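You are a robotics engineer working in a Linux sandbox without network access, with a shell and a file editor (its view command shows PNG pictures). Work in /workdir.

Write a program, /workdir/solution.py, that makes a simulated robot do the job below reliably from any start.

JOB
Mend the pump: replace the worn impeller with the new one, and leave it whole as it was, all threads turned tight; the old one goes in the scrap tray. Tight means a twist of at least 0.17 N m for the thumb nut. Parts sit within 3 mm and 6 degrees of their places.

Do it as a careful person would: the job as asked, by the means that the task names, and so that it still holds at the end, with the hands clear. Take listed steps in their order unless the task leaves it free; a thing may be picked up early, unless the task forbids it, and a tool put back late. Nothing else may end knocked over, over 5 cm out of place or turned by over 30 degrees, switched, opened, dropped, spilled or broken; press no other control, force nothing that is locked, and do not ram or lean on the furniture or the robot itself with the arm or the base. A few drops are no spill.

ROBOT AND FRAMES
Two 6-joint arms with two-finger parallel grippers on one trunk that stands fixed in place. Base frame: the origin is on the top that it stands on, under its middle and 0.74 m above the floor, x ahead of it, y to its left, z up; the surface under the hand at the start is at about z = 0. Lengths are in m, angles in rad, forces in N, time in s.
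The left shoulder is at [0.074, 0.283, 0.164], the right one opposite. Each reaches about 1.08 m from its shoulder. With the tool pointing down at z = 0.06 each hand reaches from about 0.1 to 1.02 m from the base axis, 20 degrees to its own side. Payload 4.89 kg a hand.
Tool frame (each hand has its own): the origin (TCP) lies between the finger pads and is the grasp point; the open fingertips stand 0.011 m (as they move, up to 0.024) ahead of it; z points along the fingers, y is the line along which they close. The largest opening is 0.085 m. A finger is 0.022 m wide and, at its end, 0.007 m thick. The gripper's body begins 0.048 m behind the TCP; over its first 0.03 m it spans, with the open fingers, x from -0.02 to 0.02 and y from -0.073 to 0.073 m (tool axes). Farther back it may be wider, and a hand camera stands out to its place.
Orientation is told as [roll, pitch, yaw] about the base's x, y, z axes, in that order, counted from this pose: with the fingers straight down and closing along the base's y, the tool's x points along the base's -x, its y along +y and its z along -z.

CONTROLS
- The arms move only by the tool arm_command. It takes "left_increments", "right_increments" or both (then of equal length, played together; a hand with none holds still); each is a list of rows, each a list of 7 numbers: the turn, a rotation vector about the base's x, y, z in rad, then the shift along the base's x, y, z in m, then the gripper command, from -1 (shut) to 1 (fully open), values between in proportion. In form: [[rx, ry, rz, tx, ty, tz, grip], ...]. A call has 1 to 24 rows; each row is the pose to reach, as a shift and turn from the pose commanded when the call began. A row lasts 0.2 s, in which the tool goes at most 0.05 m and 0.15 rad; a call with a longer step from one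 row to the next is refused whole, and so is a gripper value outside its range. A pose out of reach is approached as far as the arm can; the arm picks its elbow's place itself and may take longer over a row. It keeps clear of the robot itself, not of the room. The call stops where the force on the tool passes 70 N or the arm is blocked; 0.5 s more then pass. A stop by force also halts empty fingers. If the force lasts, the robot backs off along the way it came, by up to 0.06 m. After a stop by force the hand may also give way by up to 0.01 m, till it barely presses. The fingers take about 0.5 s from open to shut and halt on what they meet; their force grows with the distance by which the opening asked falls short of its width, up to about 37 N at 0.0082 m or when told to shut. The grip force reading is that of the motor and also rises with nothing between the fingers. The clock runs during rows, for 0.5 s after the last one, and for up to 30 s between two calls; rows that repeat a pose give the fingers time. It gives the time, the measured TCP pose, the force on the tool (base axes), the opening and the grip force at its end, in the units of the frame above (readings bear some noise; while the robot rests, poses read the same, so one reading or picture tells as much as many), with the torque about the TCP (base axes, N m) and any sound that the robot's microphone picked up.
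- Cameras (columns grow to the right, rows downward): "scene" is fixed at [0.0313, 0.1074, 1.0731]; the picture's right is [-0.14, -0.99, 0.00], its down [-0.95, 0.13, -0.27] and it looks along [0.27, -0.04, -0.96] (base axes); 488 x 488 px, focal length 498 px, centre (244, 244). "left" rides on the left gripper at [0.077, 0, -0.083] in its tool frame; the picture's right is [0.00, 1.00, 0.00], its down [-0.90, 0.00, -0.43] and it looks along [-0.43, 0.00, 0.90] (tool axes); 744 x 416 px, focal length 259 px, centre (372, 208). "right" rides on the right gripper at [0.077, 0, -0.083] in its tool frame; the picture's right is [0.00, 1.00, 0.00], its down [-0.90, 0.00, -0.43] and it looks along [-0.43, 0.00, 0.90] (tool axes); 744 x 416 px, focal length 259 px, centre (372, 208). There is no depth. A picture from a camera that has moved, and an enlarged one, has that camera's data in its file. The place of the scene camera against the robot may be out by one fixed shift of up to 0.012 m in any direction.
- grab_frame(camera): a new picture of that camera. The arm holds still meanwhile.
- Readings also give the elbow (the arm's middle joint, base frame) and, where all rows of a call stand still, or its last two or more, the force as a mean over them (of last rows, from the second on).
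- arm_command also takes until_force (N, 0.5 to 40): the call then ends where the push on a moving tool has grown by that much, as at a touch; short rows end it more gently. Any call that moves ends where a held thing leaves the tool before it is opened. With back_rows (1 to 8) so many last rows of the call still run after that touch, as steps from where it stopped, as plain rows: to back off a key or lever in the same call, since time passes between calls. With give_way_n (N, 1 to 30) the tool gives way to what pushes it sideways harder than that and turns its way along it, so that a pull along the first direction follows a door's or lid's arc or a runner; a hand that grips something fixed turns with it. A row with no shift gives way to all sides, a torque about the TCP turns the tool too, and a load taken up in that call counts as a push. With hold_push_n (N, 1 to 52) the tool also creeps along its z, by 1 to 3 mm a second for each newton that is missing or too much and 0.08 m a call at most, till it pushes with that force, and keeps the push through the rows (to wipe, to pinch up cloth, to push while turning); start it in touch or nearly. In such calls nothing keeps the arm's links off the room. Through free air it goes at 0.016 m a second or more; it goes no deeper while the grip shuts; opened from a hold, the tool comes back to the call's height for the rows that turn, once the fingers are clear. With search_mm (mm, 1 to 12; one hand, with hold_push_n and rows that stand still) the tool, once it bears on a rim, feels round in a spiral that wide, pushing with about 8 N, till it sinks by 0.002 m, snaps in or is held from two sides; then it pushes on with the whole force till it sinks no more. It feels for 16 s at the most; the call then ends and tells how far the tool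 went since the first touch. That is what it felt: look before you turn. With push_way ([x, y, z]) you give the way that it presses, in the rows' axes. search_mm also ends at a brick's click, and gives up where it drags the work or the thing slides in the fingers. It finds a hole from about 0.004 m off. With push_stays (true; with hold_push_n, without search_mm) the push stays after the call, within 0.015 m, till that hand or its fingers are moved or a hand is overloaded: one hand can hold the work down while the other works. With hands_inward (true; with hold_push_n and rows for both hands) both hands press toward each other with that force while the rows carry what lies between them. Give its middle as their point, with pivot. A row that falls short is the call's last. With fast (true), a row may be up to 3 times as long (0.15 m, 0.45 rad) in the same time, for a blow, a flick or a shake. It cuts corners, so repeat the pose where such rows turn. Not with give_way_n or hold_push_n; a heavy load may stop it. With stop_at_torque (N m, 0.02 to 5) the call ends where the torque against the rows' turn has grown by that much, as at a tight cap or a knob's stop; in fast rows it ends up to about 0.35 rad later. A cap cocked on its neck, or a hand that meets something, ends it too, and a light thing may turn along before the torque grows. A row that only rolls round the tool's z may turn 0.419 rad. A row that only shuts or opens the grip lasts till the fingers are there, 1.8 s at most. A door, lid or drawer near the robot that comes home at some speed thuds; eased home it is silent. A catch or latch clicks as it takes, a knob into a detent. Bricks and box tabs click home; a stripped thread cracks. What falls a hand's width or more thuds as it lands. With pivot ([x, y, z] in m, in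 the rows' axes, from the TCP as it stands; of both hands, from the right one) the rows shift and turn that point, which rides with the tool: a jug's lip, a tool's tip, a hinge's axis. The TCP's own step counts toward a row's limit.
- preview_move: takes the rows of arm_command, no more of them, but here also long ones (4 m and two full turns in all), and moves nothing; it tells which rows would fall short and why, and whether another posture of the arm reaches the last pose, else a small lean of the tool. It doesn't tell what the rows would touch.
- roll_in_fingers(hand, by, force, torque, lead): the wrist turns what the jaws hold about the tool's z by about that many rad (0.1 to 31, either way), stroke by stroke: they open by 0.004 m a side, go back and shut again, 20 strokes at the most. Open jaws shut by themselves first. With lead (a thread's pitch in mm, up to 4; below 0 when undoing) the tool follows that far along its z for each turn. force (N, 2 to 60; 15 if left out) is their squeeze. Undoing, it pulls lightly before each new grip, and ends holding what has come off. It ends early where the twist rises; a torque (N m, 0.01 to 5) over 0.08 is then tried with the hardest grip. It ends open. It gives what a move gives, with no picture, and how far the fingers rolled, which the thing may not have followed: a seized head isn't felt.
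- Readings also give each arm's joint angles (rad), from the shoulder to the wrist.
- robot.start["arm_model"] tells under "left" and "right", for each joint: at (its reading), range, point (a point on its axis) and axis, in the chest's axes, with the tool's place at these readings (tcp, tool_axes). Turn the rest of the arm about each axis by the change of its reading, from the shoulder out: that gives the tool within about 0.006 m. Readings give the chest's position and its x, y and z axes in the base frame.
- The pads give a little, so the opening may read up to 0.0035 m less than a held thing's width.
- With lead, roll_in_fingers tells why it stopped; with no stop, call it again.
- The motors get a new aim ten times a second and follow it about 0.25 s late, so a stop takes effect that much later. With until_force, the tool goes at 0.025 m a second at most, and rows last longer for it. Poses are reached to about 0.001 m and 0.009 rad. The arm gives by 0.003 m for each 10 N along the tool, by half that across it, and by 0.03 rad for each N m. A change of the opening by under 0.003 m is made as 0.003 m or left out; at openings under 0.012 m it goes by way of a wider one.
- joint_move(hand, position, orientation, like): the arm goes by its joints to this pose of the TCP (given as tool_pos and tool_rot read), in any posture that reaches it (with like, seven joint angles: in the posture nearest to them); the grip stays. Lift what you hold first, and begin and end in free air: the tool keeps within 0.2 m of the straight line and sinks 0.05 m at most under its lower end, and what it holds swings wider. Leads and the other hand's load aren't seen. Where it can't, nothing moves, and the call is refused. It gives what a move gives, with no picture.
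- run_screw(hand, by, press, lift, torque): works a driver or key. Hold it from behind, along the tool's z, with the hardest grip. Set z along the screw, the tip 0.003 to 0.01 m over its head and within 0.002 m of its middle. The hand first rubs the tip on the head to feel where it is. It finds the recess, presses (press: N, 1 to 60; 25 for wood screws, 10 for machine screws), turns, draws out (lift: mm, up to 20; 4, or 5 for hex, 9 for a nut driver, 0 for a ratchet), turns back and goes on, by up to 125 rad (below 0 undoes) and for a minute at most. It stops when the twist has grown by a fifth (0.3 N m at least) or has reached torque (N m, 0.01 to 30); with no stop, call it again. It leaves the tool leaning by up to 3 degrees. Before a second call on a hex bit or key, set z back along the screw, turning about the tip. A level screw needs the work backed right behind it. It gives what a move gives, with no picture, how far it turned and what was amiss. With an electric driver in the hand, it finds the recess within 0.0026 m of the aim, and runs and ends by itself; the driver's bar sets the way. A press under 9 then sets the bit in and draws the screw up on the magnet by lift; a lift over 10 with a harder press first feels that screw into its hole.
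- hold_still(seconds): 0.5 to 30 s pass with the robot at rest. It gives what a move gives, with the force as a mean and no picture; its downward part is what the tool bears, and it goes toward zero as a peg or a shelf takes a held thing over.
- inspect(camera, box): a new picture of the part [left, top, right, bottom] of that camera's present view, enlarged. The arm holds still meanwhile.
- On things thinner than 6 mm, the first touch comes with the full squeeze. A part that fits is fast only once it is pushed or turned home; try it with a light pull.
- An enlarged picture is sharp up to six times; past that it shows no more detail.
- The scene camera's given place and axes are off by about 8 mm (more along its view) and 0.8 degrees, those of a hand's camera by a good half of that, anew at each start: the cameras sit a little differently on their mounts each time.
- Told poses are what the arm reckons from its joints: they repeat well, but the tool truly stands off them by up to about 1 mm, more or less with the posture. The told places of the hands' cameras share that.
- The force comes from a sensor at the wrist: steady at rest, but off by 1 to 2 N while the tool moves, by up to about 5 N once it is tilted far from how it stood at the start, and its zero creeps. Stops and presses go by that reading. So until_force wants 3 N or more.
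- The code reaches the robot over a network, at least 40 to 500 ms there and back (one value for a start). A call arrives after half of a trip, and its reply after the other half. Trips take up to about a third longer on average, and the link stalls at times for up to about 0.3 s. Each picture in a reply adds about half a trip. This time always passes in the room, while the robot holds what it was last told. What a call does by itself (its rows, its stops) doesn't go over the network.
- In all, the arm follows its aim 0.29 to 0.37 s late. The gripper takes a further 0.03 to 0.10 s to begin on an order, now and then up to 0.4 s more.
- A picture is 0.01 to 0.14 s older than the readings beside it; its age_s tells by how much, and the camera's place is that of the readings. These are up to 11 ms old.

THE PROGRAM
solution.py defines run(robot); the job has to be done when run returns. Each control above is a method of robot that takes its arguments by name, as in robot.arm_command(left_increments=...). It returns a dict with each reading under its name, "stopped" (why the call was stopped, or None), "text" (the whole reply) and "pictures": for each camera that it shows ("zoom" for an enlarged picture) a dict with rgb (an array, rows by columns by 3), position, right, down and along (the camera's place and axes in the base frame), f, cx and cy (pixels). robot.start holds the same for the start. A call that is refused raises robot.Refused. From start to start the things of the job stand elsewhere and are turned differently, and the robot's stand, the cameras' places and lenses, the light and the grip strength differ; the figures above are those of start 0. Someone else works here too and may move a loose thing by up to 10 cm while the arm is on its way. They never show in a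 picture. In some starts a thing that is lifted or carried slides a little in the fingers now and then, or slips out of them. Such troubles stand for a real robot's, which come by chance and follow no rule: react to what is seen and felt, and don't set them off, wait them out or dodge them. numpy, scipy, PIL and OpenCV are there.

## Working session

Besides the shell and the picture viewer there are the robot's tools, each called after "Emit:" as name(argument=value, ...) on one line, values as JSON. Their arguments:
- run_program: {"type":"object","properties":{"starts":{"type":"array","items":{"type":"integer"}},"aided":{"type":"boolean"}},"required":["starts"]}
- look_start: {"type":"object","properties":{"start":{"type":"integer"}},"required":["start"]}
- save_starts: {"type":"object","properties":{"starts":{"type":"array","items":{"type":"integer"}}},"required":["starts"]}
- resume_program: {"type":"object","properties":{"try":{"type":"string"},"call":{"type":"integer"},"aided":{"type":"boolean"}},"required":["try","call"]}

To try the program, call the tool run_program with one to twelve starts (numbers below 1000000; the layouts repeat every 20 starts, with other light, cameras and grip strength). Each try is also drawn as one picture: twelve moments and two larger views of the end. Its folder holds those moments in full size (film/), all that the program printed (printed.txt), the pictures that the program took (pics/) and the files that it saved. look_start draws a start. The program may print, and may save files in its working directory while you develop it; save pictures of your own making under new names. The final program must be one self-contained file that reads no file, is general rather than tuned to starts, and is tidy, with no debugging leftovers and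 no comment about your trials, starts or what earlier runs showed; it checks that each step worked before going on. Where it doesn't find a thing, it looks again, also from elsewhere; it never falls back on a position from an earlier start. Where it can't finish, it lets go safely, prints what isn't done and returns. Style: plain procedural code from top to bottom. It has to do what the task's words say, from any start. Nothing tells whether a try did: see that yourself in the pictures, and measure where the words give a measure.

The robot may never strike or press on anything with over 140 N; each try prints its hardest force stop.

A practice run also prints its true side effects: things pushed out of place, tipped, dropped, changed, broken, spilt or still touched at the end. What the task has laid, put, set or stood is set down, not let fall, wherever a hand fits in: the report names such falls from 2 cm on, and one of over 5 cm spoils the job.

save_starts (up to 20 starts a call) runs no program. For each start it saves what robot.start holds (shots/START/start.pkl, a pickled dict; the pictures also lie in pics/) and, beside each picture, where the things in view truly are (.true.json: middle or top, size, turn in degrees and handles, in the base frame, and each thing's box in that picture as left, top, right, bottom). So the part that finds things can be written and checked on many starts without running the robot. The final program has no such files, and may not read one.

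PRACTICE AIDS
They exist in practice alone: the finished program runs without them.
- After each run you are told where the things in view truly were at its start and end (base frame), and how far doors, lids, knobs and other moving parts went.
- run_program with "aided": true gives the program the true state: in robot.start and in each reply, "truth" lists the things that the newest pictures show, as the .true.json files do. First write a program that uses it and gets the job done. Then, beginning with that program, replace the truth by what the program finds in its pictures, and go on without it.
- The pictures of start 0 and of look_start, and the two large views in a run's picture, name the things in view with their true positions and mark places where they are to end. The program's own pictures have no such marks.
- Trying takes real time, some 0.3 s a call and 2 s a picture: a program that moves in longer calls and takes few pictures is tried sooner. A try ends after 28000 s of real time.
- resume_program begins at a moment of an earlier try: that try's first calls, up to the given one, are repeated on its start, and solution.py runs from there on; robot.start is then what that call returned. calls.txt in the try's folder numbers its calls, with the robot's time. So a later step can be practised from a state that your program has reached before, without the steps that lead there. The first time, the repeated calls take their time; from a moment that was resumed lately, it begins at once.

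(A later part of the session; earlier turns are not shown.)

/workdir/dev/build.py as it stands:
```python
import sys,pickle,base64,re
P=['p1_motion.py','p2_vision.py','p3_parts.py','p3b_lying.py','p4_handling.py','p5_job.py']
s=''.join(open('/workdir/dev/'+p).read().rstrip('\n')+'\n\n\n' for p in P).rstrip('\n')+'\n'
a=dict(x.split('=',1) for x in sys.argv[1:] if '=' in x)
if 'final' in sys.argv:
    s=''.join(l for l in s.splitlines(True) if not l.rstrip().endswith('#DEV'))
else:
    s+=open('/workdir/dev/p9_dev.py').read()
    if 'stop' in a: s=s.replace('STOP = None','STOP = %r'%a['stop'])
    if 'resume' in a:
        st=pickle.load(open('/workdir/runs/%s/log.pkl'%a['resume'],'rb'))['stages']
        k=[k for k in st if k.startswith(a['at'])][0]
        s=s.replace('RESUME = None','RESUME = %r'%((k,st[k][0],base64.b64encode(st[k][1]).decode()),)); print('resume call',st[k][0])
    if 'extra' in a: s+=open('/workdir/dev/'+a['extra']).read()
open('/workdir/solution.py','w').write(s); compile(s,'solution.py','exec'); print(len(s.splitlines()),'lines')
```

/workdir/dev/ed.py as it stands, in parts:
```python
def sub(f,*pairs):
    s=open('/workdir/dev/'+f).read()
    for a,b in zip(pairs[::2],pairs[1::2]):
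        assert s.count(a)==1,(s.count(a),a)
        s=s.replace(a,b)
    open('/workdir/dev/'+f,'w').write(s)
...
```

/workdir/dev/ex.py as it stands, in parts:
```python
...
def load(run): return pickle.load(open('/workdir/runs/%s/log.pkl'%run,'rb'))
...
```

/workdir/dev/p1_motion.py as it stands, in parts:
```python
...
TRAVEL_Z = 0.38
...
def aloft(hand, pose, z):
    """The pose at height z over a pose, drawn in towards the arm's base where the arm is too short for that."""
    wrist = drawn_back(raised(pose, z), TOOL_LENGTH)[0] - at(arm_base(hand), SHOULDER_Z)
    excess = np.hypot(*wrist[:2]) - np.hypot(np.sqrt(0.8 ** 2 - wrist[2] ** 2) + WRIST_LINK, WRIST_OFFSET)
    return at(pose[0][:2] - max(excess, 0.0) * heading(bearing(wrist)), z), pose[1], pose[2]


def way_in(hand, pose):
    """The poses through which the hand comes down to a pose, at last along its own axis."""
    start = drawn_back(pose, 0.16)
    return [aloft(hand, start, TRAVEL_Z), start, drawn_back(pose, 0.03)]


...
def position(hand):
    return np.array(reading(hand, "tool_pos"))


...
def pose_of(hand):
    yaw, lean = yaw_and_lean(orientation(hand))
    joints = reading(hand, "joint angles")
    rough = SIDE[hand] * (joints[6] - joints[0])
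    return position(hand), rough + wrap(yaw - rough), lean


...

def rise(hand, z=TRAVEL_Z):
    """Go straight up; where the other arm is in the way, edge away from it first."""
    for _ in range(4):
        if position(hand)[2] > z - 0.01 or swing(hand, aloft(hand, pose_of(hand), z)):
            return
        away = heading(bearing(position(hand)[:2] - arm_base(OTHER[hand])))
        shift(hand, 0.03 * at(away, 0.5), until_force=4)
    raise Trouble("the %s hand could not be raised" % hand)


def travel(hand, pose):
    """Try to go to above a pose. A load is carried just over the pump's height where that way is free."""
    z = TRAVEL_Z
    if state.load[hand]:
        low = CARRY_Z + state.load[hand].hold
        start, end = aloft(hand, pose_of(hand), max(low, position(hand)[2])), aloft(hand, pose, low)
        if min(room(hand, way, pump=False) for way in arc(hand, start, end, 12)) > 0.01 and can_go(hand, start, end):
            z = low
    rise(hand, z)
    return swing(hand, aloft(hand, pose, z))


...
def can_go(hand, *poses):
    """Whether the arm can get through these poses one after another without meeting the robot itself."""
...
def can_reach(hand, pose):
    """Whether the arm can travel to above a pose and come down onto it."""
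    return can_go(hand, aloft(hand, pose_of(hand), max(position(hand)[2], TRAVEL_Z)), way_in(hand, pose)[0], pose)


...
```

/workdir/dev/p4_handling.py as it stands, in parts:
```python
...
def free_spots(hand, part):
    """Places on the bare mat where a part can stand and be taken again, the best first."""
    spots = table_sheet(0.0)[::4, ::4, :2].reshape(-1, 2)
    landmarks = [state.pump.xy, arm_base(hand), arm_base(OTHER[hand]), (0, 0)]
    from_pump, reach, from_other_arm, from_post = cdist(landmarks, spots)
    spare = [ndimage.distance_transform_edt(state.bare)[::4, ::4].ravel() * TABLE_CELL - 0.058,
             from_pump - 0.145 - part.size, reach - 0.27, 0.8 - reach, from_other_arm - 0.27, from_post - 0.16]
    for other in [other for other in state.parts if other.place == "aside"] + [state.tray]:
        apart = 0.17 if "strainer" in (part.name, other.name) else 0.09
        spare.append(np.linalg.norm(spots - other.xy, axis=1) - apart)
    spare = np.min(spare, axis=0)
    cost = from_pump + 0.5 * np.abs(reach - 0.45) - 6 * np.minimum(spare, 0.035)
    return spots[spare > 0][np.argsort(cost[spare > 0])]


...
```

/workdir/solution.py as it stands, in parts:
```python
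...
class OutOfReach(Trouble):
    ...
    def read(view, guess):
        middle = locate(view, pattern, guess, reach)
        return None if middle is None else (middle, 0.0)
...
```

```bash
cd /workdir/dev; python3 - <<'E'
from ed import *
sub('p1_motion.py',
'''    """Whether the arm can travel to above a pose and come down onto it."""
    return can_go(hand, aloft(hand, pose_of(hand), max(position(hand)[2], TRAVEL_Z)), way_in(hand, pose)[0], pose)
''','''    """Whether the arm can travel to above a pose and come down onto it; a hand with no way straight up rises first."""
    top = aloft(hand, pose_of(hand), max(position(hand)[2], TRAVEL_Z))
    if can_go(hand, top, way_in(hand, pose)[0], pose):
        return True
    if position(hand)[2] > TRAVEL_Z - 0.01 or can_go(hand, top):
        return False
    rise(hand)
    return can_reach(hand, pose)
''')
sub('p4_handling.py',
"""    cost = from_pump + 0.5 * np.abs(reach - 0.45) - 6 * np.minimum(spare, 0.035)
""","""    cost = from_pump + 0.5 * np.abs(reach - 0.45) + np.maximum(0.38 - from_other_arm, 0) - 6 * np.minimum(spare, 0.035)
""")
E
python3 - <<'E'
import re
s=open('/workdir/dev/p1_motion.py').read()
print(s[s.index('def rise('):s.index('def travel(')])
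E
python3 build.py final; awk 'length>120 {print FNR": "length}' ../solution.py; grep -n -i "note(\|peek(\|DEV\|traceback\|truth\|open(" ../solution.py; grep -n "#" ../solution.py | cut -c1-160
```

```text
def rise(hand, z=TRAVEL_Z):
    """Go straight up; where the other arm is in the way, edge away from it first."""
    for _ in range(4):
        if position(hand)[2] > z - 0.01 or swing(hand, aloft(hand, pose_of(hand), z)):
            return
        away = heading(bearing(position(hand)[:2] - arm_base(OTHER[hand])))
        shift(hand, 0.03 * at(away, 0.5), until_force=4)
    raise Trouble("the %s hand could not be raised" % hand)



1822 lines
19:FINGER_LENGTH = 0.024  # from the TCP to the tips of nearly shut fingers
25:PATIENCE = 5000  # s after which a part that is still not in hand is given up
38:# ---------------------------------------------------------------- poses
39:# A pose is (point, yaw, lean): the tool points down, turned by yaw, and is then tipped by the rotation
40:# vector lean. Its twist is its yaw counted from where the last wrist joint is centred.
155:# ---------------------------------------------------------------- moves
305:# ---------------------------------------------------------------- keeping clear
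306:# Arms and obstacles are both modelled as balls: rows of (x, y, z, radius).
401:# ---------------------------------------------------------------- pictures
404:# Ranges of hue (degrees), saturation and value, after balancing on the mat.
411:# The brass and the cover look different where they catch the light.
516:# ---------------------------------------------------------------- the table
521:# The leaflet is a tent card; its corners as (towards the reader, along the fold, up).
613:# ---------------------------------------------------------------- parts seen from close by
615:# A pattern is the least score that counts and its rings: (layer, inner radius, outer radius, weight).
632:# Heights on the pump, and how far the studs stand from its axis.
657:# Each reader takes a view and a guess; it gives a thing's middle and the heading of its axis, or None.
774:# ---------------------------------------------------------------- parts that lie any way up
775:# A shape is a list of convex pieces, each given by points round it; z counts from the part's foot.
873:# ---------------------------------------------------------------- looking for things
1067:# ---------------------------------------------------------------- taking and putting
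1207:# ---------------------------------------------------------------- parts that have gone astray
1336:# ---------------------------------------------------------------- setting parts on the pump
1401:# ---------------------------------------------------------------- the strainer
1528:# ---------------------------------------------------------------- the thumb nuts
1529:# The thread is some 40 rad long. With these strokes a nut leaves it in mid-stroke, while it is held.
1533:LEAD = 0.001 / (2 * np.pi)  # m for each rad
1534:PRESS = 0.01  # m by which the hand bears down on a stiff nut
1535:TIGHT = 0.27  # N m: the twist asked, with a good margin
1665:# ---------------------------------------------------------------- the cover and the impellers
1714:# ---------------------------------------------------------------- the job
```

```bash
cd /workdir/dev; python3 - <<'E'
from ed import *
sub('p1_motion.py',
'''    if position(hand)[2] > TRAVEL_Z - 0.01 or can_go(hand, top):
        return False
    rise(hand)
    return can_reach(hand, pose)
''','''    if position(hand)[2] > TRAVEL_Z - 0.002 or can_go(hand, top):
        return False
    rise(hand)
    return can_go(hand, way_in(hand, pose)[0], pose)
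''')
E
python3 build.py final; cp ../solution.py final_a.py; python3 -c "
import runpy; d=runpy.run_path('/workdir/solution.py'); print('run' in d)"
```

```text
1822 lines
True
```

Emit:
run_program(starts=[100,101,102,103,105,106,107,108,110,111,114,116], aided=false)

```text
start 100: the program ran to its end; ended at 2280 s after 1637 calls; force stops 0; side effects: none; picture: runs/033_start100/film.png
truly, at the start (base frame, m): roof cooler pump middle [0.213, 0.062, 0.083], turned -113.0 degrees; new impeller middle [0.296, 0.265, 0.021], turned -8.0 degrees; pump cover middle [0.207, 0.064, 0.159], turned -113.0 degrees; thumb nut middle [0.221, 0.098, 0.167], turned -113.0 degrees; thumb nut middle [0.194, 0.031, 0.167], turned -113.0 degrees; pump strainer middle [0.207, 0.064, 0.167], turned -113.0 degrees; scrap top [0.257, -0.187, 0.004], turned -104.0 degrees; pump leaflet middle [0.576, 0.187, 0.133], turned -91.0 degrees
truly, at the end (base frame, m): roof cooler pump middle [0.214, 0.063, 0.083], turned -114.0 degrees; new impeller middle [0.208, 0.066, 0.149], turned 139.0 degrees; pump cover middle [0.208, 0.066, 0.159], turned -115.0 degrees; thumb nut middle [0.223, 0.099, 0.167], turned 35.0 degrees; thumb nut middle [0.194, 0.033, 0.167], turned -84.0 degrees; pump strainer middle [0.208, 0.066, 0.167], turned 21.0 degrees; worn impeller middle [0.26, -0.193, 0.016], turned 121.0 degrees; scrap top [0.256, -0.188, 0.004], turned -104.0 degrees
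Trouble: the nut slipped out of the fingers.
Trouble: the nut slipped out of the fingers.
Trouble: the strainer slipped out of the fingers.
The pump is mended.

start 101: the program ran to its end; ended at 1869 s after 1210 calls; force stops 0; side effects: none; picture: runs/033_start101/film.png
truly, at the start (base frame, m): roof cooler pump middle [0.22, -0.002, 0.083], turned -98.0 degrees; new impeller middle [0.177, 0.205, 0.017], turned -149.0 degrees; pump cover middle [0.214, -0.001, 0.159], turned -98.0 degrees; thumb nut middle [0.219, 0.035, 0.167], turned -98.0 degrees; thumb nut middle [0.209, -0.036, 0.167], turned -98.0 degrees; pump strainer middle [0.214, -0.001, 0.167], turned -98.0 degrees; scrap top [0.334, -0.204, 0.004], turned -121.0 degrees; pump leaflet middle [0.559, 0.003, 0.133], turned -84.0 degrees; scrap tray middle [0.334, -0.204, 0.011], turned -121.0 degrees
truly, at the end (base frame, m): roof cooler pump middle [0.222, 0.001, 0.083], turned -97.0 degrees; new impeller middle [0.216, 0.002, 0.149], turned -96.0 degrees; pump cover middle [0.216, 0.002, 0.159], turned -97.0 degrees; thumb nut middle [0.22, 0.038, 0.167], turned -27.0 degrees; thumb nut middle [0.211, -0.034, 0.167], turned 9.0 degrees; pump strainer middle [0.216, 0.002, 0.167], turned -98.0 degrees; worn impeller middle [0.335, -0.2, 0.016], turned -60.0 degrees; scrap top [0.334, -0.204, 0.004], turned -121.0 degrees
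The pump is mended.

start 102: the program ran to its end; ended at 1816 s after 1314 calls; force stops 0; side effects: none; picture: runs/033_start102/film.png
truly, at the start (base frame, m): roof cooler pump middle [0.148, 0.085, 0.083], turned -124.0 degrees; new impeller middle [0.268, 0.343, 0.021], turned 88.0 degrees; pump cover middle [0.142, 0.089, 0.159], turned -124.0 degrees; thumb nut middle [0.163, 0.119, 0.167], turned -124.0 degrees; thumb nut middle [0.122, 0.059, 0.167], turned -124.0 degrees; pump strainer middle [0.142, 0.089, 0.167], turned -124.0 degrees; scrap top [0.348, -0.221, 0.004], turned -89.0 degrees; pump leaflet middle [0.559, 0.145, 0.133], turned -85.0 degrees; scrap tray middle [0.348, -0.221, 0.011], turned -89.0 degrees
truly, at the end (base frame, m): roof cooler pump middle [0.149, 0.085, 0.083], turned -126.0 degrees; new impeller middle [0.144, 0.088, 0.149], turned -65.0 degrees; pump cover middle [0.144, 0.088, 0.159], turned -126.0 degrees; thumb nut middle [0.165, 0.118, 0.167], turned 12.0 degrees; thumb nut middle [0.123, 0.059, 0.167], turned 95.0 degrees; pump strainer middle [0.144, 0.088, 0.167], turned -126.0 degrees; worn impeller middle [0.348, -0.215, 0.016], turned -91.0 degrees; scrap top [0.348, -0.221, 0.004], turned -89.0 degrees
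The pump is mended.

start 103: the program ran to its end; ended at 3636 s after 2070 calls; force stops 0; side effects: none; picture: runs/033_start103/film.png
truly, at the start (base frame, m): roof cooler pump middle [0.578, -0.114, 0.083], turned 170.0 degrees; new impeller middle [0.567, -0.377, 0.021], turned -67.0 degrees; pump cover middle [0.579, -0.107, 0.159], turned 170.0 degrees; thumb nut middle [0.614, -0.113, 0.167], turned 170.0 degrees; thumb nut middle [0.543, -0.101, 0.167], turned 170.0 degrees; pump strainer middle [0.579, -0.107, 0.167], turned 170.0 degrees; scrap top [0.513, 0.175, 0.004], turned 110.0 degrees; scrap tray middle [0.513, 0.175, 0.011], turned 110.0 degrees; pump leaflet middle [0.305, -0.125, 0.133], turned 93.0 degrees; teapot crown middle [0.75, 0.19, 0.018], turned 95.0 degrees; spares board middle [0.572, -0.404, 0.01], turned 109.0 degrees
truly, at the end (base frame, m): roof cooler pump middle [0.578, -0.115, 0.083], turned 170.0 degrees; new impeller middle [0.579, -0.108, 0.149], turned -168.0 degrees; pump cover middle [0.579, -0.109, 0.159], turned 169.0 degrees; thumb nut middle [0.578, -0.182, 0.013], turned 9.0 degrees; thumb nut middle [0.72, -0.259, 0.013], turned -174.0 degrees; pump strainer middle [0.7, 0.1, 0.036], turned -9.0 degrees; worn impeller middle [0.513, 0.179, 0.016], turned -90.0 degrees; scrap top [0.513, 0.175, 0.004], turned 110.0 degrees
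Trouble: the nut slipped out of the fingers.
Trouble: the nut slipped out of the fingers.
Trouble: the nut was not found.
Trouble: the nut was not found.
Trouble: the nut was not found.
Trouble: the nut was not found.
Not done: tighten the second nut; tighten the first nut; snap the strainer on; clear the hands.

start 105: the program ran to its end; ended at 1827 s after 1431 calls; force stops 0; side effects: none; picture: runs/033_start105/film.png
truly, at the start (base frame, m): roof cooler pump middle [0.34, 0.043, 0.083], turned -67.0 degrees; new impeller middle [0.328, 0.219, 0.021], turned 6.0 degrees; pump cover middle [0.334, 0.041, 0.159], turned -67.0 degrees; thumb nut middle [0.32, 0.074, 0.167], turned -67.0 degrees; thumb nut middle [0.348, 0.008, 0.167], turned -67.0 degrees; pump strainer middle [0.334, 0.041, 0.167], turned -67.0 degrees; scrap top [0.306, -0.23, 0.004], turned -108.0 degrees; pump leaflet middle [0.555, 0.109, 0.133], turned -83.0 degrees
truly, at the end (base frame, m): roof cooler pump middle [0.338, 0.045, 0.083], turned -65.0 degrees; new impeller middle [0.333, 0.042, 0.149], turned -146.0 degrees; pump cover middle [0.333, 0.042, 0.159], turned -65.0 degrees; thumb nut middle [0.317, 0.075, 0.167], turned 164.0 degrees; thumb nut middle [0.347, 0.009, 0.167], turned 58.0 degrees; pump strainer middle [0.332, 0.042, 0.167], turned -65.0 degrees; worn impeller middle [0.306, -0.224, 0.016], turned -90.0 degrees; scrap top [0.306, -0.23, 0.004], turned -108.0 degrees
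Trouble: the left hand fell short of [0.535 0.061 0.42 ].
The pump is mended.

start 106: the program ran to its end; ended at 1472 s after 1192 calls; force stops 0; side effects: none; picture: runs/033_start106/film.png
truly, at the start (base frame, m): roof cooler pump middle [0.336, 0.056, 0.083], turned -132.0 degrees; new impeller middle [0.335, 0.263, 0.021], turned -171.0 degrees; pump cover middle [0.331, 0.06, 0.159], turned -132.0 degrees; thumb nut middle [0.355, 0.087, 0.167], turned -132.0 degrees; thumb nut middle [0.307, 0.034, 0.167], turned -132.0 degrees; pump strainer middle [0.331, 0.06, 0.167], turned -132.0 degrees; scrap top [0.279, -0.224, 0.004], turned -103.0 degrees; pump leaflet middle [0.557, 0.082, 0.133], turned -90.0 degrees; scrap tray middle [0.279, -0.224, 0.011], turned -103.0 degrees
truly, at the end (base frame, m): roof cooler pump middle [0.335, 0.055, 0.083], turned -132.0 degrees; new impeller middle [0.33, 0.059, 0.149], turned -46.0 degrees; pump cover middle [0.331, 0.059, 0.159], turned -132.0 degrees; thumb nut middle [0.355, 0.086, 0.167], turned -30.0 degrees; thumb nut middle [0.306, 0.033, 0.167], turned -48.0 degrees; pump strainer middle [0.33, 0.059, 0.167], turned -132.0 degrees; worn impeller middle [0.28, -0.218, 0.016], turned -91.0 degrees; scrap top [0.279, -0.224, 0.004], turned -103.0 degrees
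The pump is mended.

start 107: the program ran to its end; ended at 1987 s after 1233 calls; force stops 0; side effects: none; picture: runs/033_start107/film.png
truly, at the start (base frame, m): roof cooler pump middle [0.19, 0.012, 0.083], turned -151.0 degrees; new impeller middle [0.195, 0.192, 0.018], turned -96.0 degrees; pump cover middle [0.187, 0.017, 0.159], turned -151.0 degrees; thumb nut middle [0.219, 0.035, 0.167], turned -151.0 degrees; thumb nut middle [0.156, 0.0, 0.167], turned -151.0 degrees; pump strainer middle [0.187, 0.017, 0.167], turned -151.0 degrees; scrap top [0.291, -0.216, 0.004], turned -77.0 degrees; pump leaflet middle [0.576, 0.099, 0.133], turned -88.0 degrees; scrap tray middle [0.291, -0.216, 0.011], turned -77.0 degrees; spares board middle [0.268, 0.345, 0.01], turned -89.0 degrees
truly, at the end (base frame, m): roof cooler pump middle [0.19, 0.012, 0.083], turned -152.0 degrees; new impeller middle [0.187, 0.017, 0.149], turned -112.0 degrees; pump cover middle [0.187, 0.017, 0.159], turned -152.0 degrees; thumb nut middle [0.219, 0.034, 0.167], turned -38.0 degrees; thumb nut middle [0.155, 0.001, 0.167], turned -59.0 degrees; pump strainer middle [0.187, 0.017, 0.167], turned -152.0 degrees; worn impeller middle [0.289, -0.211, 0.016], turned -61.0 degrees; scrap top [0.291, -0.216, 0.004], turned -77.0 degrees
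The pump is mended.

start 108: the program ran to its end; ended at 1792 s after 1284 calls; force stops 0; side effects: none; picture: runs/033_start108/film.png
truly, at the start (base frame, m): roof cooler pump middle [0.689, -0.036, 0.083], turned 25.0 degrees; new impeller middle [0.523, -0.19, 0.02], turned -61.0 degrees; pump cover middle [0.691, -0.042, 0.159], turned 25.0 degrees; thumb nut middle [0.659, -0.057, 0.167], turned 25.0 degrees; thumb nut middle [0.724, -0.027, 0.167], turned 25.0 degrees; pump strainer middle [0.691, -0.042, 0.167], turned 25.0 degrees; scrap top [0.524, 0.207, 0.004], turned 122.0 degrees; scrap tray middle [0.524, 0.207, 0.011], turned 122.0 degrees; pump leaflet middle [0.277, 0.01, 0.133], turned 93.0 degrees; teapot crown middle [0.75, 0.29, 0.018], turned 95.0 degrees; spares board middle [0.553, -0.333, 0.01], turned 96.0 degrees
truly, at the end (base frame, m): roof cooler pump middle [0.689, -0.036, 0.083], turned 23.0 degrees; new impeller middle [0.692, -0.042, 0.149], turned 92.0 degrees; pump cover middle [0.691, -0.041, 0.159], turned 23.0 degrees; thumb nut middle [0.658, -0.055, 0.167], turned 87.0 degrees; thumb nut middle [0.725, -0.028, 0.167], turned -100.0 degrees; pump strainer middle [0.691, -0.041, 0.167], turned -7.0 degrees; worn impeller middle [0.525, 0.203, 0.016], turned -90.0 degrees; scrap top [0.524, 0.207, 0.004], turned 122.0 degrees
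Trouble: the new impeller slipped out of the fingers.
Trouble: the strainer slipped out of the fingers.
The pump is mended.

start 110: the program ran to its end; ended at 1673 s after 1270 calls; force stops 0; side effects: none; picture: runs/033_start110/film.png
truly, at the start (base frame, m): roof cooler pump middle [0.202, 0.043, 0.083], turned -154.0 degrees; new impeller middle [0.184, 0.305, 0.021], turned -68.0 degrees; pump cover middle [0.199, 0.048, 0.159], turned -154.0 degrees; thumb nut middle [0.232, 0.064, 0.167], turned -154.0 degrees; thumb nut middle [0.167, 0.033, 0.167], turned -154.0 degrees; pump strainer middle [0.199, 0.048, 0.167], turned -154.0 degrees; scrap top [0.298, -0.201, 0.004], turned -119.0 degrees; pump leaflet middle [0.559, 0.104, 0.133], turned -87.0 degrees; scrap tray middle [0.298, -0.201, 0.011], turned -119.0 degrees
truly, at the end (base frame, m): roof cooler pump middle [0.203, 0.042, 0.083], turned -154.0 degrees; new impeller middle [0.2, 0.048, 0.149], turned -16.0 degrees; pump cover middle [0.2, 0.048, 0.159], turned -154.0 degrees; thumb nut middle [0.232, 0.064, 0.167], turned -34.0 degrees; thumb nut middle [0.168, 0.032, 0.167], turned 84.0 degrees; pump strainer middle [0.2, 0.048, 0.167], turned -154.0 degrees; worn impeller middle [0.299, -0.197, 0.016], turned -60.0 degrees; scrap top [0.298, -0.201, 0.004], turned -119.0 degrees
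The pump is mended.

start 111: the program ran to its end; ended at 1572 s after 1216 calls; force stops 0; side effects: none; picture: runs/033_start111/film.png
truly, at the start (base frame, m): roof cooler pump middle [0.18, -0.088, 0.083], turned 83.0 degrees; new impeller middle [-0.104, -0.227, 0.021], turned -150.0 degrees; pump cover middle [0.186, -0.089, 0.159], turned 83.0 degrees; thumb nut middle [0.182, -0.124, 0.167], turned 83.0 degrees; thumb nut middle [0.191, -0.053, 0.167], turned 83.0 degrees; pump strainer middle [0.186, -0.089, 0.167], turned 83.0 degrees; scrap top [0.156, 0.165, 0.004], turned 33.0 degrees; teapot crown middle [0.382, 0.028, 0.018], turned 51.0 degrees
truly, at the end (base frame, m): roof cooler pump middle [0.18, -0.088, 0.083], turned 83.0 degrees; new impeller middle [0.186, -0.089, 0.149], turned 21.0 degrees; pump cover middle [0.187, -0.089, 0.159], turned 83.0 degrees; thumb nut middle [0.182, -0.125, 0.167], turned -60.0 degrees; thumb nut middle [0.19, -0.053, 0.167], turned -69.0 degrees; pump strainer middle [0.186, -0.089, 0.167], turned 83.0 degrees; worn impeller middle [0.153, 0.157, 0.016], turned 65.0 degrees; scrap top [0.156, 0.165, 0.004], turned 33.0 degrees
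The pump is mended.

start 114: the program ran to its end; ended at 1721 s after 1194 calls; force stops 0; side effects: none; picture: runs/033_start114/film.png
truly, at the start (base frame, m): roof cooler pump middle [0.256, 0.078, 0.083], turned -111.0 degrees; new impeller middle [0.293, 0.282, 0.021], turned 3.0 degrees; pump cover middle [0.25, 0.081, 0.159], turned -111.0 degrees; thumb nut middle [0.263, 0.114, 0.167], turned -111.0 degrees; thumb nut middle [0.237, 0.047, 0.167], turned -111.0 degrees; pump strainer middle [0.25, 0.081, 0.167], turned -111.0 degrees; scrap top [0.271, -0.113, 0.004], turned -96.0 degrees; pump leaflet middle [0.57, 0.086, 0.133], turned -94.0 degrees
truly, at the end (base frame, m): roof cooler pump middle [0.256, 0.08, 0.083], turned -112.0 degrees; new impeller middle [0.251, 0.082, 0.149], turned -18.0 degrees; pump cover middle [0.251, 0.083, 0.159], turned -111.0 degrees; thumb nut middle [0.264, 0.116, 0.167], turned -1.0 degrees; thumb nut middle [0.237, 0.049, 0.167], turned 27.0 degrees; pump strainer middle [0.251, 0.082, 0.167], turned -112.0 degrees; worn impeller middle [0.274, -0.109, 0.016], turned 38.0 degrees
The pump is mended.

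start 116: the program ran to its end; ended at 1542 s after 1266 calls; force stops 0; side effects: none; picture: runs/033_start116/film.png
truly, at the start (base frame, m): roof cooler pump middle [0.328, 0.017, 0.083], turned -101.0 degrees; new impeller middle [0.188, 0.295, 0.021], turned -95.0 degrees; pump cover middle [0.322, 0.019, 0.159], turned -101.0 degrees; thumb nut middle [0.328, 0.054, 0.167], turned -101.0 degrees; thumb nut middle [0.315, -0.017, 0.167], turned -101.0 degrees; pump strainer middle [0.322, 0.019, 0.167], turned -101.0 degrees; scrap top [0.282, -0.165, 0.004], turned -72.0 degrees; pump leaflet middle [0.558, 0.041, 0.133], turned -86.0 degrees; scrap tray middle [0.282, -0.165, 0.011], turned -72.0 degrees; spares board middle [0.304, 0.349, 0.01], turned -96.0 degrees
truly, at the end (base frame, m): roof cooler pump middle [0.328, 0.017, 0.083], turned -99.0 degrees; new impeller middle [0.322, 0.019, 0.149], turned -39.0 degrees; pump cover middle [0.322, 0.019, 0.159], turned -99.0 degrees; thumb nut middle [0.328, 0.054, 0.167], turned -53.0 degrees; thumb nut middle [0.316, -0.017, 0.167], turned -153.0 degrees; pump strainer middle [0.322, 0.018, 0.167], turned -99.0 degrees; worn impeller middle [0.282, -0.166, 0.016], turned -60.0 degrees; scrap top [0.282, -0.165, 0.004], turned -72.0 degrees
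The pump is mended.
```

View /workdir/runs/033_start103/film.png

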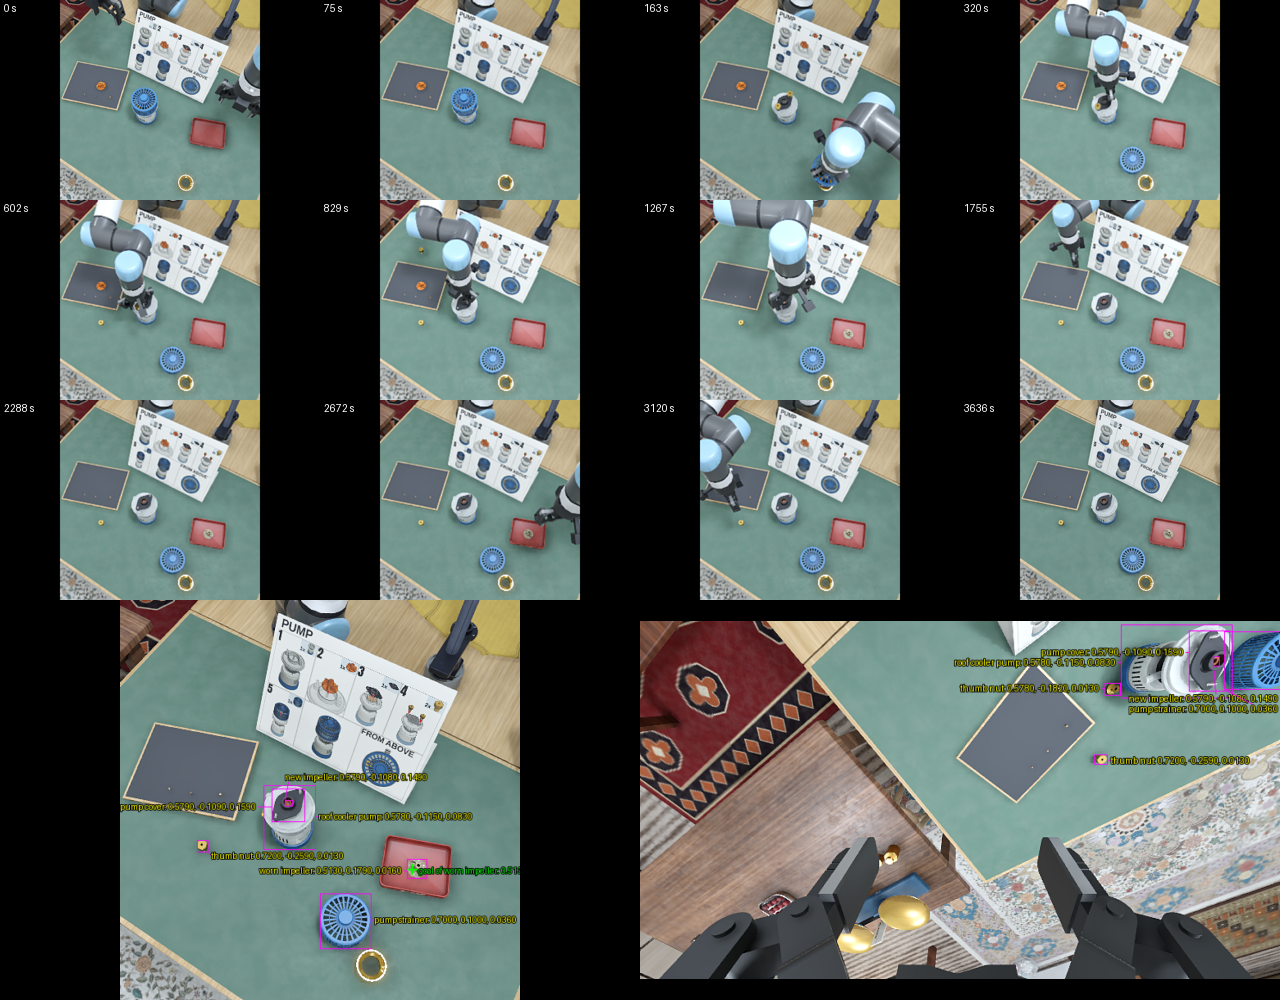

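```bash
cd /workdir/runs/033_start103; ls; ls pics | wc -l; ls pics | tail -8; wc -l calls.txt; head -5 calls.txt | cut -c1-200; cat /workdir/dev/off.py; cat /workdir/dev/t25.py
```

```text
calls.txt
film
film.png
pics
printed.txt
solution.py
832
983_zoom.json
983_zoom.png
986_zoom.json
986_zoom.png
989_zoom.json
989_zoom.png
996_right.json
996_right.png
2070 calls.txt
1 1.4 s arm_command
2 2.6 s arm_command
3 4.4 s arm_command
4 7.1 s arm_command
5 8.2 s arm_command
from ex import *
import glob,time
NOTES=[]
def note(*a): NOTES.append(a)
def use(*parts):
    g=globals()
    exec(compile(''.join(open('/workdir/dev/'+p).read() for p in parts),'parts','exec'),g)
use('p1_motion.py','p2_vision.py','p3_parts.py','p3b_lying.py','p4_handling.py','p5_job.py')
np.set_printoptions(linewidth=220,suppress=True)
def mk(l):
    state.reply=l['read']
    if l['hand']=='scene': state.mount['scene']=mount_of('scene',l['pic'])
    v=make_view(l['hand'],l['pic']); v.image=l['pic']['rgb']*state.gain[l['hand']]; return v
def nominal():
    state.mount={h:(np.array([0.077,0,-0.0831]),Rotation.from_euler('xyz',[-0.4448,0,np.pi/2])) for h in SIDE}
    state.gain={h:np.ones(3,np.float32) for h in ('left','right','scene')}
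def truth(L):
    T={}
    for l in L:
        for x in l['truth'] or []: T[x['name']]=x
    return T
def surveys(): return [os.path.basename(r) for r in sorted(glob.glob('/workdir/runs/01[78]_start*'),key=lambda r:int(r.split('start')[1]))]
def rect(v,c,z,half,n=300): return sample(v,v.image,sheet(c,z,half,2*half/n),0)
def cal(L,tag='cal',pattern=NUT_FACE,name='thumb nut',z=0.18):
    nominal(); S=[]; C=[l for l in L if l['tag']==tag]; h=C[0]['hand']
    N=[at(x['centre'],z) for x in max([c['truth'] for c in C]+([L[0]['truth'],L[3]['truth'],L[6]['truth']] if tag!='cal' else []),key=lambda t:sum(x['name']==name for x in t)) if x['name']==name]
    for l in C:
        v=mk(l)
        for k,n in enumerate(N):
            p=locate(v,pattern,n,0.03)
            if p is not None: S.append((v,k,project(v,p)))
    return h,fit_mount(h,S,N),N

def pics(run,*where):
    D=pickle.load(open('/workdir/runs/%s/log.pkl'%run,'rb'))['pics']
    F=[f[:-4] for f in sorted(glob.glob('/workdir/runs/%s/pics/*.png'%run),key=lambda f:int(os.path.basename(f).split('_')[0])) if not os.path.basename(f).startswith('000')]
    F=F[len(F)-len(D):] if len(F)>=len(D) else F
    return [dict(d,run=run,file=f) for d,f in zip(D,F) if all(any(w==x for x in d['where']) for w in where)]
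def vw(d):
    f=d['file']
    p=json.load(open(f+'.json')); p['rgb']=cv2.imread(f+'.png')[...,::-1].copy()
    if not hasattr(state,'mount'): nominal()
    state.reply=d['read']; state.mount[d['camera']]=d['mount']; state.gain[d['camera']]=d['gain']
    v=make_view(d['camera'],p); v.image=p['rgb']*state.gain[d['camera']]; v.raw=p['rgb']; return v
def tr(d,name): return [x for x in d['truth'] or [] if x['name']==name]
from off import *
def restore(run,at_):
    st=pickle.load(open('/workdir/runs/%s/log.pkl'%run,'rb'))['stages']; k=[k for k in st if k.startswith(at_)][0]
    sv=pickle.loads(st[k][1]); state.parts=make_parts(); state.strainer=state.parts[0]; state.load=dict.fromkeys(SIDE)
    vars(state).update(sv['state'])
    for p,v in zip(state.parts,sv['parts']): vars(p).update(v)
if __name__=='__main__':
  restore('026_start3','put the cover')
  g=np.array([0.38,-0.555,0.011])
  print(state.leaflet)
  for h in (0.09,0.16,0.25):
    z=g[2]+h; yaws=neutral_yaw('right',g)+np.linspace(-2.36,2.36,4)
    print([round(room('right',upright(g[:2]-(0.01+0.55*h)*heading(y),z,y)),3) for y in yaws])
  for hand,p in (('left',(0.216,-0.245,0.38)),('left',(0.257,-0.187,0.04)),('right',(0.2686,0.3432,0.0477)),('right',(0.185,0.305,0.05))):
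    p=np.array(p); print(hand,p,[round(gap(arm_balls(hand,upright(p,p[2],neutral_yaw(hand,p)+t)),arm_balls(OTHER[hand],rest_pose(OTHER[hand]))),3) for t in np.linspace(-2.6,2.6,9)])
  ims=[vw(d).raw for d in pics('026_start0') if 882<=d['call']<=894]
  mont(ims,3,scale=0.55)
```

```bash
cd /workdir/runs/033_start103; cat pics/996_right.json; echo; cat pics/989_zoom.json; echo; python3 - <<'E'
import glob,json,os,numpy as np
T={int(l.split()[0]):l.split()[1] for l in open('calls.txt')}
F=sorted(glob.glob('pics/*.json'),key=lambda f:int(os.path.basename(f).split('_')[0]))
for f in F:
    n=int(os.path.basename(f).split('_')[0]); p=json.load(open(f))
    if 870<n<1330:
        pos=np.array(p['position']); r,d,a=[np.array(p[k]) for k in ('right','down','along')]
        import cv2
        h,w=cv2.imread(f[:-5]+'.png').shape[:2]
        ray=a+r*(w/2-p['cx'])/p['f']+d*(h/2-p['cy'])/p['f']
        g=pos+ray*(0.013-pos[2])/ray[2]
        print(os.path.basename(f)[:-5],T.get(n),np.round(pos,3),np.round(g[:2],3))
E
```

```text
{"position": [0.4428, -0.1276, 0.5333], "right": [0.955, -0.2965, 0.0035], "down": [-0.269, -0.8615, 0.4306], "along": [-0.1247, -0.4122, -0.9025], "f": 259.4, "cx": 372.0, "cy": 208.0, "age_s": 0.099}
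{"position": [0.5878, 0.06, 0.1886], "right": [-0.8493, -0.5279, -0.0021], "down": [-0.4774, 0.7664, 0.4298], "along": [-0.2253, 0.366, -0.9029], "f": 805.3, "cx": 376.7, "cy": 62.1, "age_s": 0.077}
872_zoom 1212.9 [ 0.362 -0.569  0.168] [ 0.402 -0.507]
900_right 1269.4 [ 0.618 -0.132  0.533] [ 0.528 -0.361]
904_right 1273.5 [ 0.514 -0.214  0.534] [ 0.758 -0.175]
908_right 1277.8 [ 0.638 -0.262  0.533] [ 0.481 -0.067]
914_zoom 1300.0 [ 0.699 -0.012  0.323] [ 0.584 -0.176]
917_zoom 1306.8 [ 0.407 -0.067  0.323] [ 0.57  -0.183]
920_zoom 1309.6 [ 0.462 -0.36   0.324] [ 0.578 -0.197]
923_zoom 1313.5 [ 0.757 -0.304  0.322] [ 0.591 -0.189]
931_zoom 1338.9 [ 0.662 -0.04   0.336] [ 0.536 -0.232]
934_zoom 1342.1 [ 0.475 -0.085  0.337] [ 0.665 -0.211]
937_zoom 1345.4 [ 0.52  -0.273  0.336] [ 0.645 -0.08 ]
940_zoom 1348.0 [ 0.707 -0.226  0.336] [ 0.516 -0.102]
947_left 1361.9 [0.474 0.256 0.534] [0.301 0.075]
951_left 1366.1 [0.346 0.22  0.533] [0.59  0.158]
955_left 1370.4 [0.444 0.127 0.535] [0.37 0.36]
962_zoom 1395.8 [0.664 0.043 0.336] [ 0.557 -0.163]
965_zoom 1399.7 [ 0.482 -0.023  0.337] [ 0.687 -0.13 ]
968_zoom 1403.7 [ 0.548 -0.205  0.336] [ 0.654 -0.   ]
971_zoom 1407.6 [ 0.73  -0.138  0.336] [ 0.525 -0.033]
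980_zoom 1432.7 [0.632 0.247 0.189] [0.523 0.182]
983_zoom 1434.2 [0.444 0.292 0.188] [0.51  0.182]
986_zoom 1437.5 [0.401 0.105 0.189] [0.509 0.169]
989_zoom 1446.2 [0.588 0.06  0.189] [0.522 0.168]
996_right 1454.9 [ 0.443 -0.128  0.533] [ 0.371 -0.365]
1000_right 1459.3 [ 0.346 -0.218  0.533] [ 0.59  -0.165]
1004_right 1469.0 [ 0.473 -0.256  0.534] [ 0.305 -0.079]
1010_zoom 1494.3 [ 0.624 -0.033  0.336] [ 0.504 -0.227]
1013_zoom 1498.2 [ 0.438 -0.082  0.336] [ 0.632 -0.205]
1016_zoom 1502.3 [ 0.487 -0.27   0.336] [ 0.609 -0.073]
1019_zoom 1506.2 [ 0.674 -0.218  0.337] [ 0.48  -0.099]
1025_zoom 1527.8 [ 0.701 -0.104  0.324] [ 0.566 -0.252]
1028_zoom 1531.3 [ 0.404 -0.12   0.322] [ 0.552 -0.257]
1031_zoom 1532.8 [ 0.42  -0.417  0.323] [ 0.555 -0.271]
1035_zoom 1539.3 [ 0.718 -0.401  0.324] [ 0.571 -0.266]
1041_left 1552.2 [0.678 0.152 0.533] [ 0.491 -0.017]
1045_left 1556.3 [0.548 0.124 0.534] [0.785 0.048]
1049_left 1576.0 [0.638 0.025 0.535] [0.585 0.264]
1055_zoom 1588.1 [0.512 0.127 0.189] [0.388 0.092]
1058_zoom 1592.1 [0.447 0.21  0.188] [0.379 0.101]
1061_zoom 1596.0 [0.397 0.225 0.19 ] [0.373 0.097]
1067_zoom 1615.9 [ 0.418 -0.04   0.19 ] [0.383 0.083]
1075_zoom 1627.0 [0.883 0.283 0.188] [0.782 0.208]
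1078_zoom 1630.5 [0.692 0.308 0.189] [0.768 0.206]
1081_zoom 1637.4 [0.669 0.116 0.188] [0.77  0.192]
1084_zoom 1642.8 [0.861 0.093 0.189] [0.785 0.194]
1090_right 1650.8 [ 0.637 -0.026  0.533] [ 0.586 -0.271]
1094_right 1655.0 [ 0.547 -0.125  0.533] [ 0.784 -0.046]
1098_right 1674.5 [ 0.677 -0.153  0.534] [0.493 0.016]
1103_zoom 1683.6 [0.683 0.025 0.337] [ 0.57  -0.175]
1106_zoom 1688.8 [ 0.5   -0.034  0.336] [ 0.7   -0.146]
1109_zoom 1692.2 [ 0.56  -0.218  0.336] [ 0.671 -0.017]
1112_zoom 1706.7 [ 0.742 -0.156  0.336] [ 0.541 -0.047]
1120_zoom 1718.6 [0.619 0.054 0.337] [ 0.521 -0.154]
1123_zoom 1722.0 [ 0.44  -0.018  0.336] [ 0.649 -0.117]
1126_zoom 1726.6 [ 0.514 -0.197  0.336] [0.61  0.013]
1129_zoom 1738.2 [ 0.691 -0.123  0.336] [ 0.484 -0.026]
1136_left 1749.3 [0.311 0.247 0.534] [0.115 0.094]
1140_left 1753.1 [0.181 0.23  0.534] [0.41  0.134]
1144_left 1771.8 [0.262 0.124 0.533] [0.226 0.371]
1150_zoom 1783.5 [ 0.621 -0.145  0.324] [ 0.477 -0.283]
1153_zoom 1786.2 [ 0.324 -0.141  0.324] [ 0.462 -0.286]
1156_zoom 1795.1 [ 0.321 -0.439  0.323] [ 0.464 -0.301]
1159_zoom 1797.8 [ 0.619 -0.44   0.323] [ 0.48  -0.298]
1167_zoom 1822.1 [ 0.545 -0.202  0.189] [ 0.454 -0.287]
1170_zoom 1825.5 [ 0.397 -0.168  0.188] [ 0.445 -0.286]
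1173_zoom 1828.8 [ 0.391 -0.421  0.188] [ 0.446 -0.309]
1176_zoom 1831.4 [ 0.54  -0.394  0.189] [ 0.455 -0.305]
1182_right 1842.9 [ 0.262 -0.125  0.533] [ 0.227 -0.37 ]
1186_right 1848.6 [ 0.18  -0.229  0.533] [ 0.412 -0.138]
1190_right 1852.8 [ 0.311 -0.248  0.534] [ 0.118 -0.099]
1196_zoom 1871.9 [ 0.505 -0.228  0.187] [ 0.41  -0.307]
1199_zoom 1882.4 [ 0.413 -0.18   0.189] [ 0.395 -0.307]
1205_zoom 1890.3 [ 0.39  -0.452  0.188] [ 0.406 -0.325]
1209_zoom 1894.5 [ 0.489 -0.42   0.188] [ 0.41  -0.325]
1216_zoom 1921.4 [ 0.483 -0.133  0.188] [ 0.406 -0.229]
1219_zoom 1924.8 [ 0.383 -0.106  0.189] [ 0.402 -0.232]
1225_zoom 1932.5 [ 0.42  -0.376  0.188] [ 0.398 -0.25 ]
1228_zoom 1937.6 [ 0.509 -0.323  0.189] [ 0.412 -0.246]
1237_right 1947.7 [ 0.618 -0.13   0.533] [ 0.527 -0.362]
1241_right 1965.4 [ 0.514 -0.214  0.534] [ 0.76  -0.176]
1245_right 1974.9 [ 0.638 -0.263  0.534] [ 0.481 -0.071]
1251_zoom 1983.0 [ 0.698 -0.006  0.323] [ 0.584 -0.171]
1255_zoom 1998.6 [ 0.406 -0.065  0.323] [ 0.57  -0.178]
1258_zoom 2006.3 [ 0.464 -0.356  0.324] [ 0.578 -0.192]
1261_zoom 2009.9 [ 0.757 -0.297  0.323] [ 0.591 -0.183]
1268_zoom 2016.8 [ 0.662 -0.04   0.336] [ 0.536 -0.232]
1271_zoom 2024.8 [ 0.475 -0.084  0.337] [ 0.665 -0.211]
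1274_zoom 2033.8 [ 0.519 -0.273  0.336] [ 0.647 -0.081]
1277_zoom 2037.8 [ 0.707 -0.227  0.336] [ 0.516 -0.102]
1284_left 2046.0 [0.473 0.256 0.534] [0.302 0.077]
1288_left 2064.4 [0.346 0.218 0.533] [0.591 0.163]
1292_left 2070.3 [0.443 0.127 0.534] [0.369 0.364]
1298_zoom 2078.2 [0.665 0.041 0.336] [ 0.558 -0.161]
1301_zoom 2091.9 [ 0.482 -0.024  0.336] [ 0.687 -0.129]
1305_zoom 2105.1 [ 0.548 -0.203  0.336] [ 0.654 -0.   ]
1308_zoom 2107.6 [ 0.73  -0.139  0.337] [ 0.526 -0.033]
1314_zoom 2112.4 [ 0.618 -0.027  0.337] [ 0.498 -0.223]
1317_zoom 2118.7 [ 0.432 -0.08   0.336] [ 0.628 -0.198]
1320_zoom 2125.1 [ 0.483 -0.264  0.336] [ 0.603 -0.069]
1323_zoom 2130.0 [ 0.67  -0.212  0.336] [ 0.473 -0.094]
1329_right 2137.9 [ 0.444 -0.128  0.533] [ 0.372 -0.362]
```

```bash
cd /workdir/runs/033_start103; python3 - <<'E'
import cv2,numpy as np
ims=[cv2.imread('pics/%d_zoom.png'%n) for n in (914,917,920,923)]
print([i.shape for i in ims])
H=max(i.shape[0] for i in ims); W=max(i.shape[1] for i in ims)
ims=[np.pad(i,((0,H-i.shape[0]),(0,W-i.shape[1]),(0,0))) for i in ims]
cv2.imwrite('/tmp/m.png',np.vstack([np.hstack(ims[:2]),np.hstack(ims[2:])]))
E
cat /workdir/dev/t28.py; cat /workdir/dev/ex.py
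```

```text
[(416, 744, 3), (416, 744, 3), (416, 744, 3), (416, 744, 3)]
from t25 import *
import re
def cases(run,name):
    L=open('/workdir/runs/%s/notes.txt'%run).read().splitlines(); out=[]; st=None; g=None
    for l in L:
        if '=====' in l: st=l.split('===== ')[1]
        m=re.match(r'\s*(\d+)\s+\S+ likely %s \S+ \[(.*)\]'%name,l)
        if m: g=(int(m[1]),np.array(m[2].split(),float))
        m=re.match(r'\s*(\d+)\s+\S+ shape %s '%name,l)
        if m and g: out.append((st,g[0],int(m[1]),g[1])); g=None
    return out
TN={'nut':'thumb nut','cover':'pump cover','strainer':'pump strainer'}
def evaluate(name,tints,runs,limit=14):
  for run in runs:
    C=cases(run,name)[:limit]
    if not C: continue
    D=pics(run,'examine')
    for st,c0,c1,g in C:
        restore(run,st); part=[p for p in state.parts if p.name==name][0]
        ds=[d for d in D if c0<d['call']<=c1]
        if len(ds)<2: continue
        T=[x for d in ds for x in tr(d,TN.get(name,name)) if np.linalg.norm(x['centre']-g)<0.06]
        views=[vw(d) for d in ds]; res=[]
        for t in tints:
            part.tint=t; NOTES.clear(); r=fit_shape(views,part,g); n=NOTES[-1]
            mid=n[3]+part.half*n[4]
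            res.append('%s %.2f %s'%('OK ' if r else 'no ',n[2][0]-n[2][1],'err %.4f tilt %3.0f'%(np.linalg.norm(mid-T[0]['centre']),np.degrees(np.arccos(n[4][2]))) if T else ''))
        print(run,c0,g,'true tilt %s'%T[0]['tilt'] if T else 'false',*res,sep=' | ',flush=True)
if __name__=='__main__':
    evaluate('cover',('black','dark'),[os.path.basename(r) for r in sorted(glob.glob('/workdir/runs/027_start*'))],9)
import pickle,cv2,numpy as np,sys,os,glob
def load(run): return pickle.load(open('/workdir/runs/%s/log.pkl'%run,'rb'))
def mont(ims,cols,out='/tmp/m.png',scale=1):
    ims=[np.dstack([i]*3) if i.ndim==2 else i for i in ims]
    ims=[cv2.resize(np.clip(i,0,255).astype(np.uint8),None,fx=scale,fy=scale,interpolation=cv2.INTER_AREA if scale<1 else cv2.INTER_CUBIC) for i in ims]
    H=max(i.shape[0] for i in ims);W=max(i.shape[1] for i in ims)
    M=np.zeros((H*((len(ims)+cols-1)//cols),W*cols,3),np.uint8)
    for k,i in enumerate(ims): M[k//cols*H:k//cols*H+i.shape[0],k%cols*W:k%cols*W+i.shape[1]]=i
    cv2.imwrite(out,M[...,::-1]); print(M.shape)
import json
def layout(s):
    T={}
    for f in glob.glob('/workdir/shots/%d/pics/*.true.json'%(s%20)):
        t=json.load(open(f)); t=t.get('things',t) if isinstance(t,dict) else t
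        for x in t: T[x['name']]=x
    if s%20==11: T['pump leaflet']=dict(centre=[-0.212,0.079,0.133],yaw=44.0,size=[.42,.193,.265])
    return T
```

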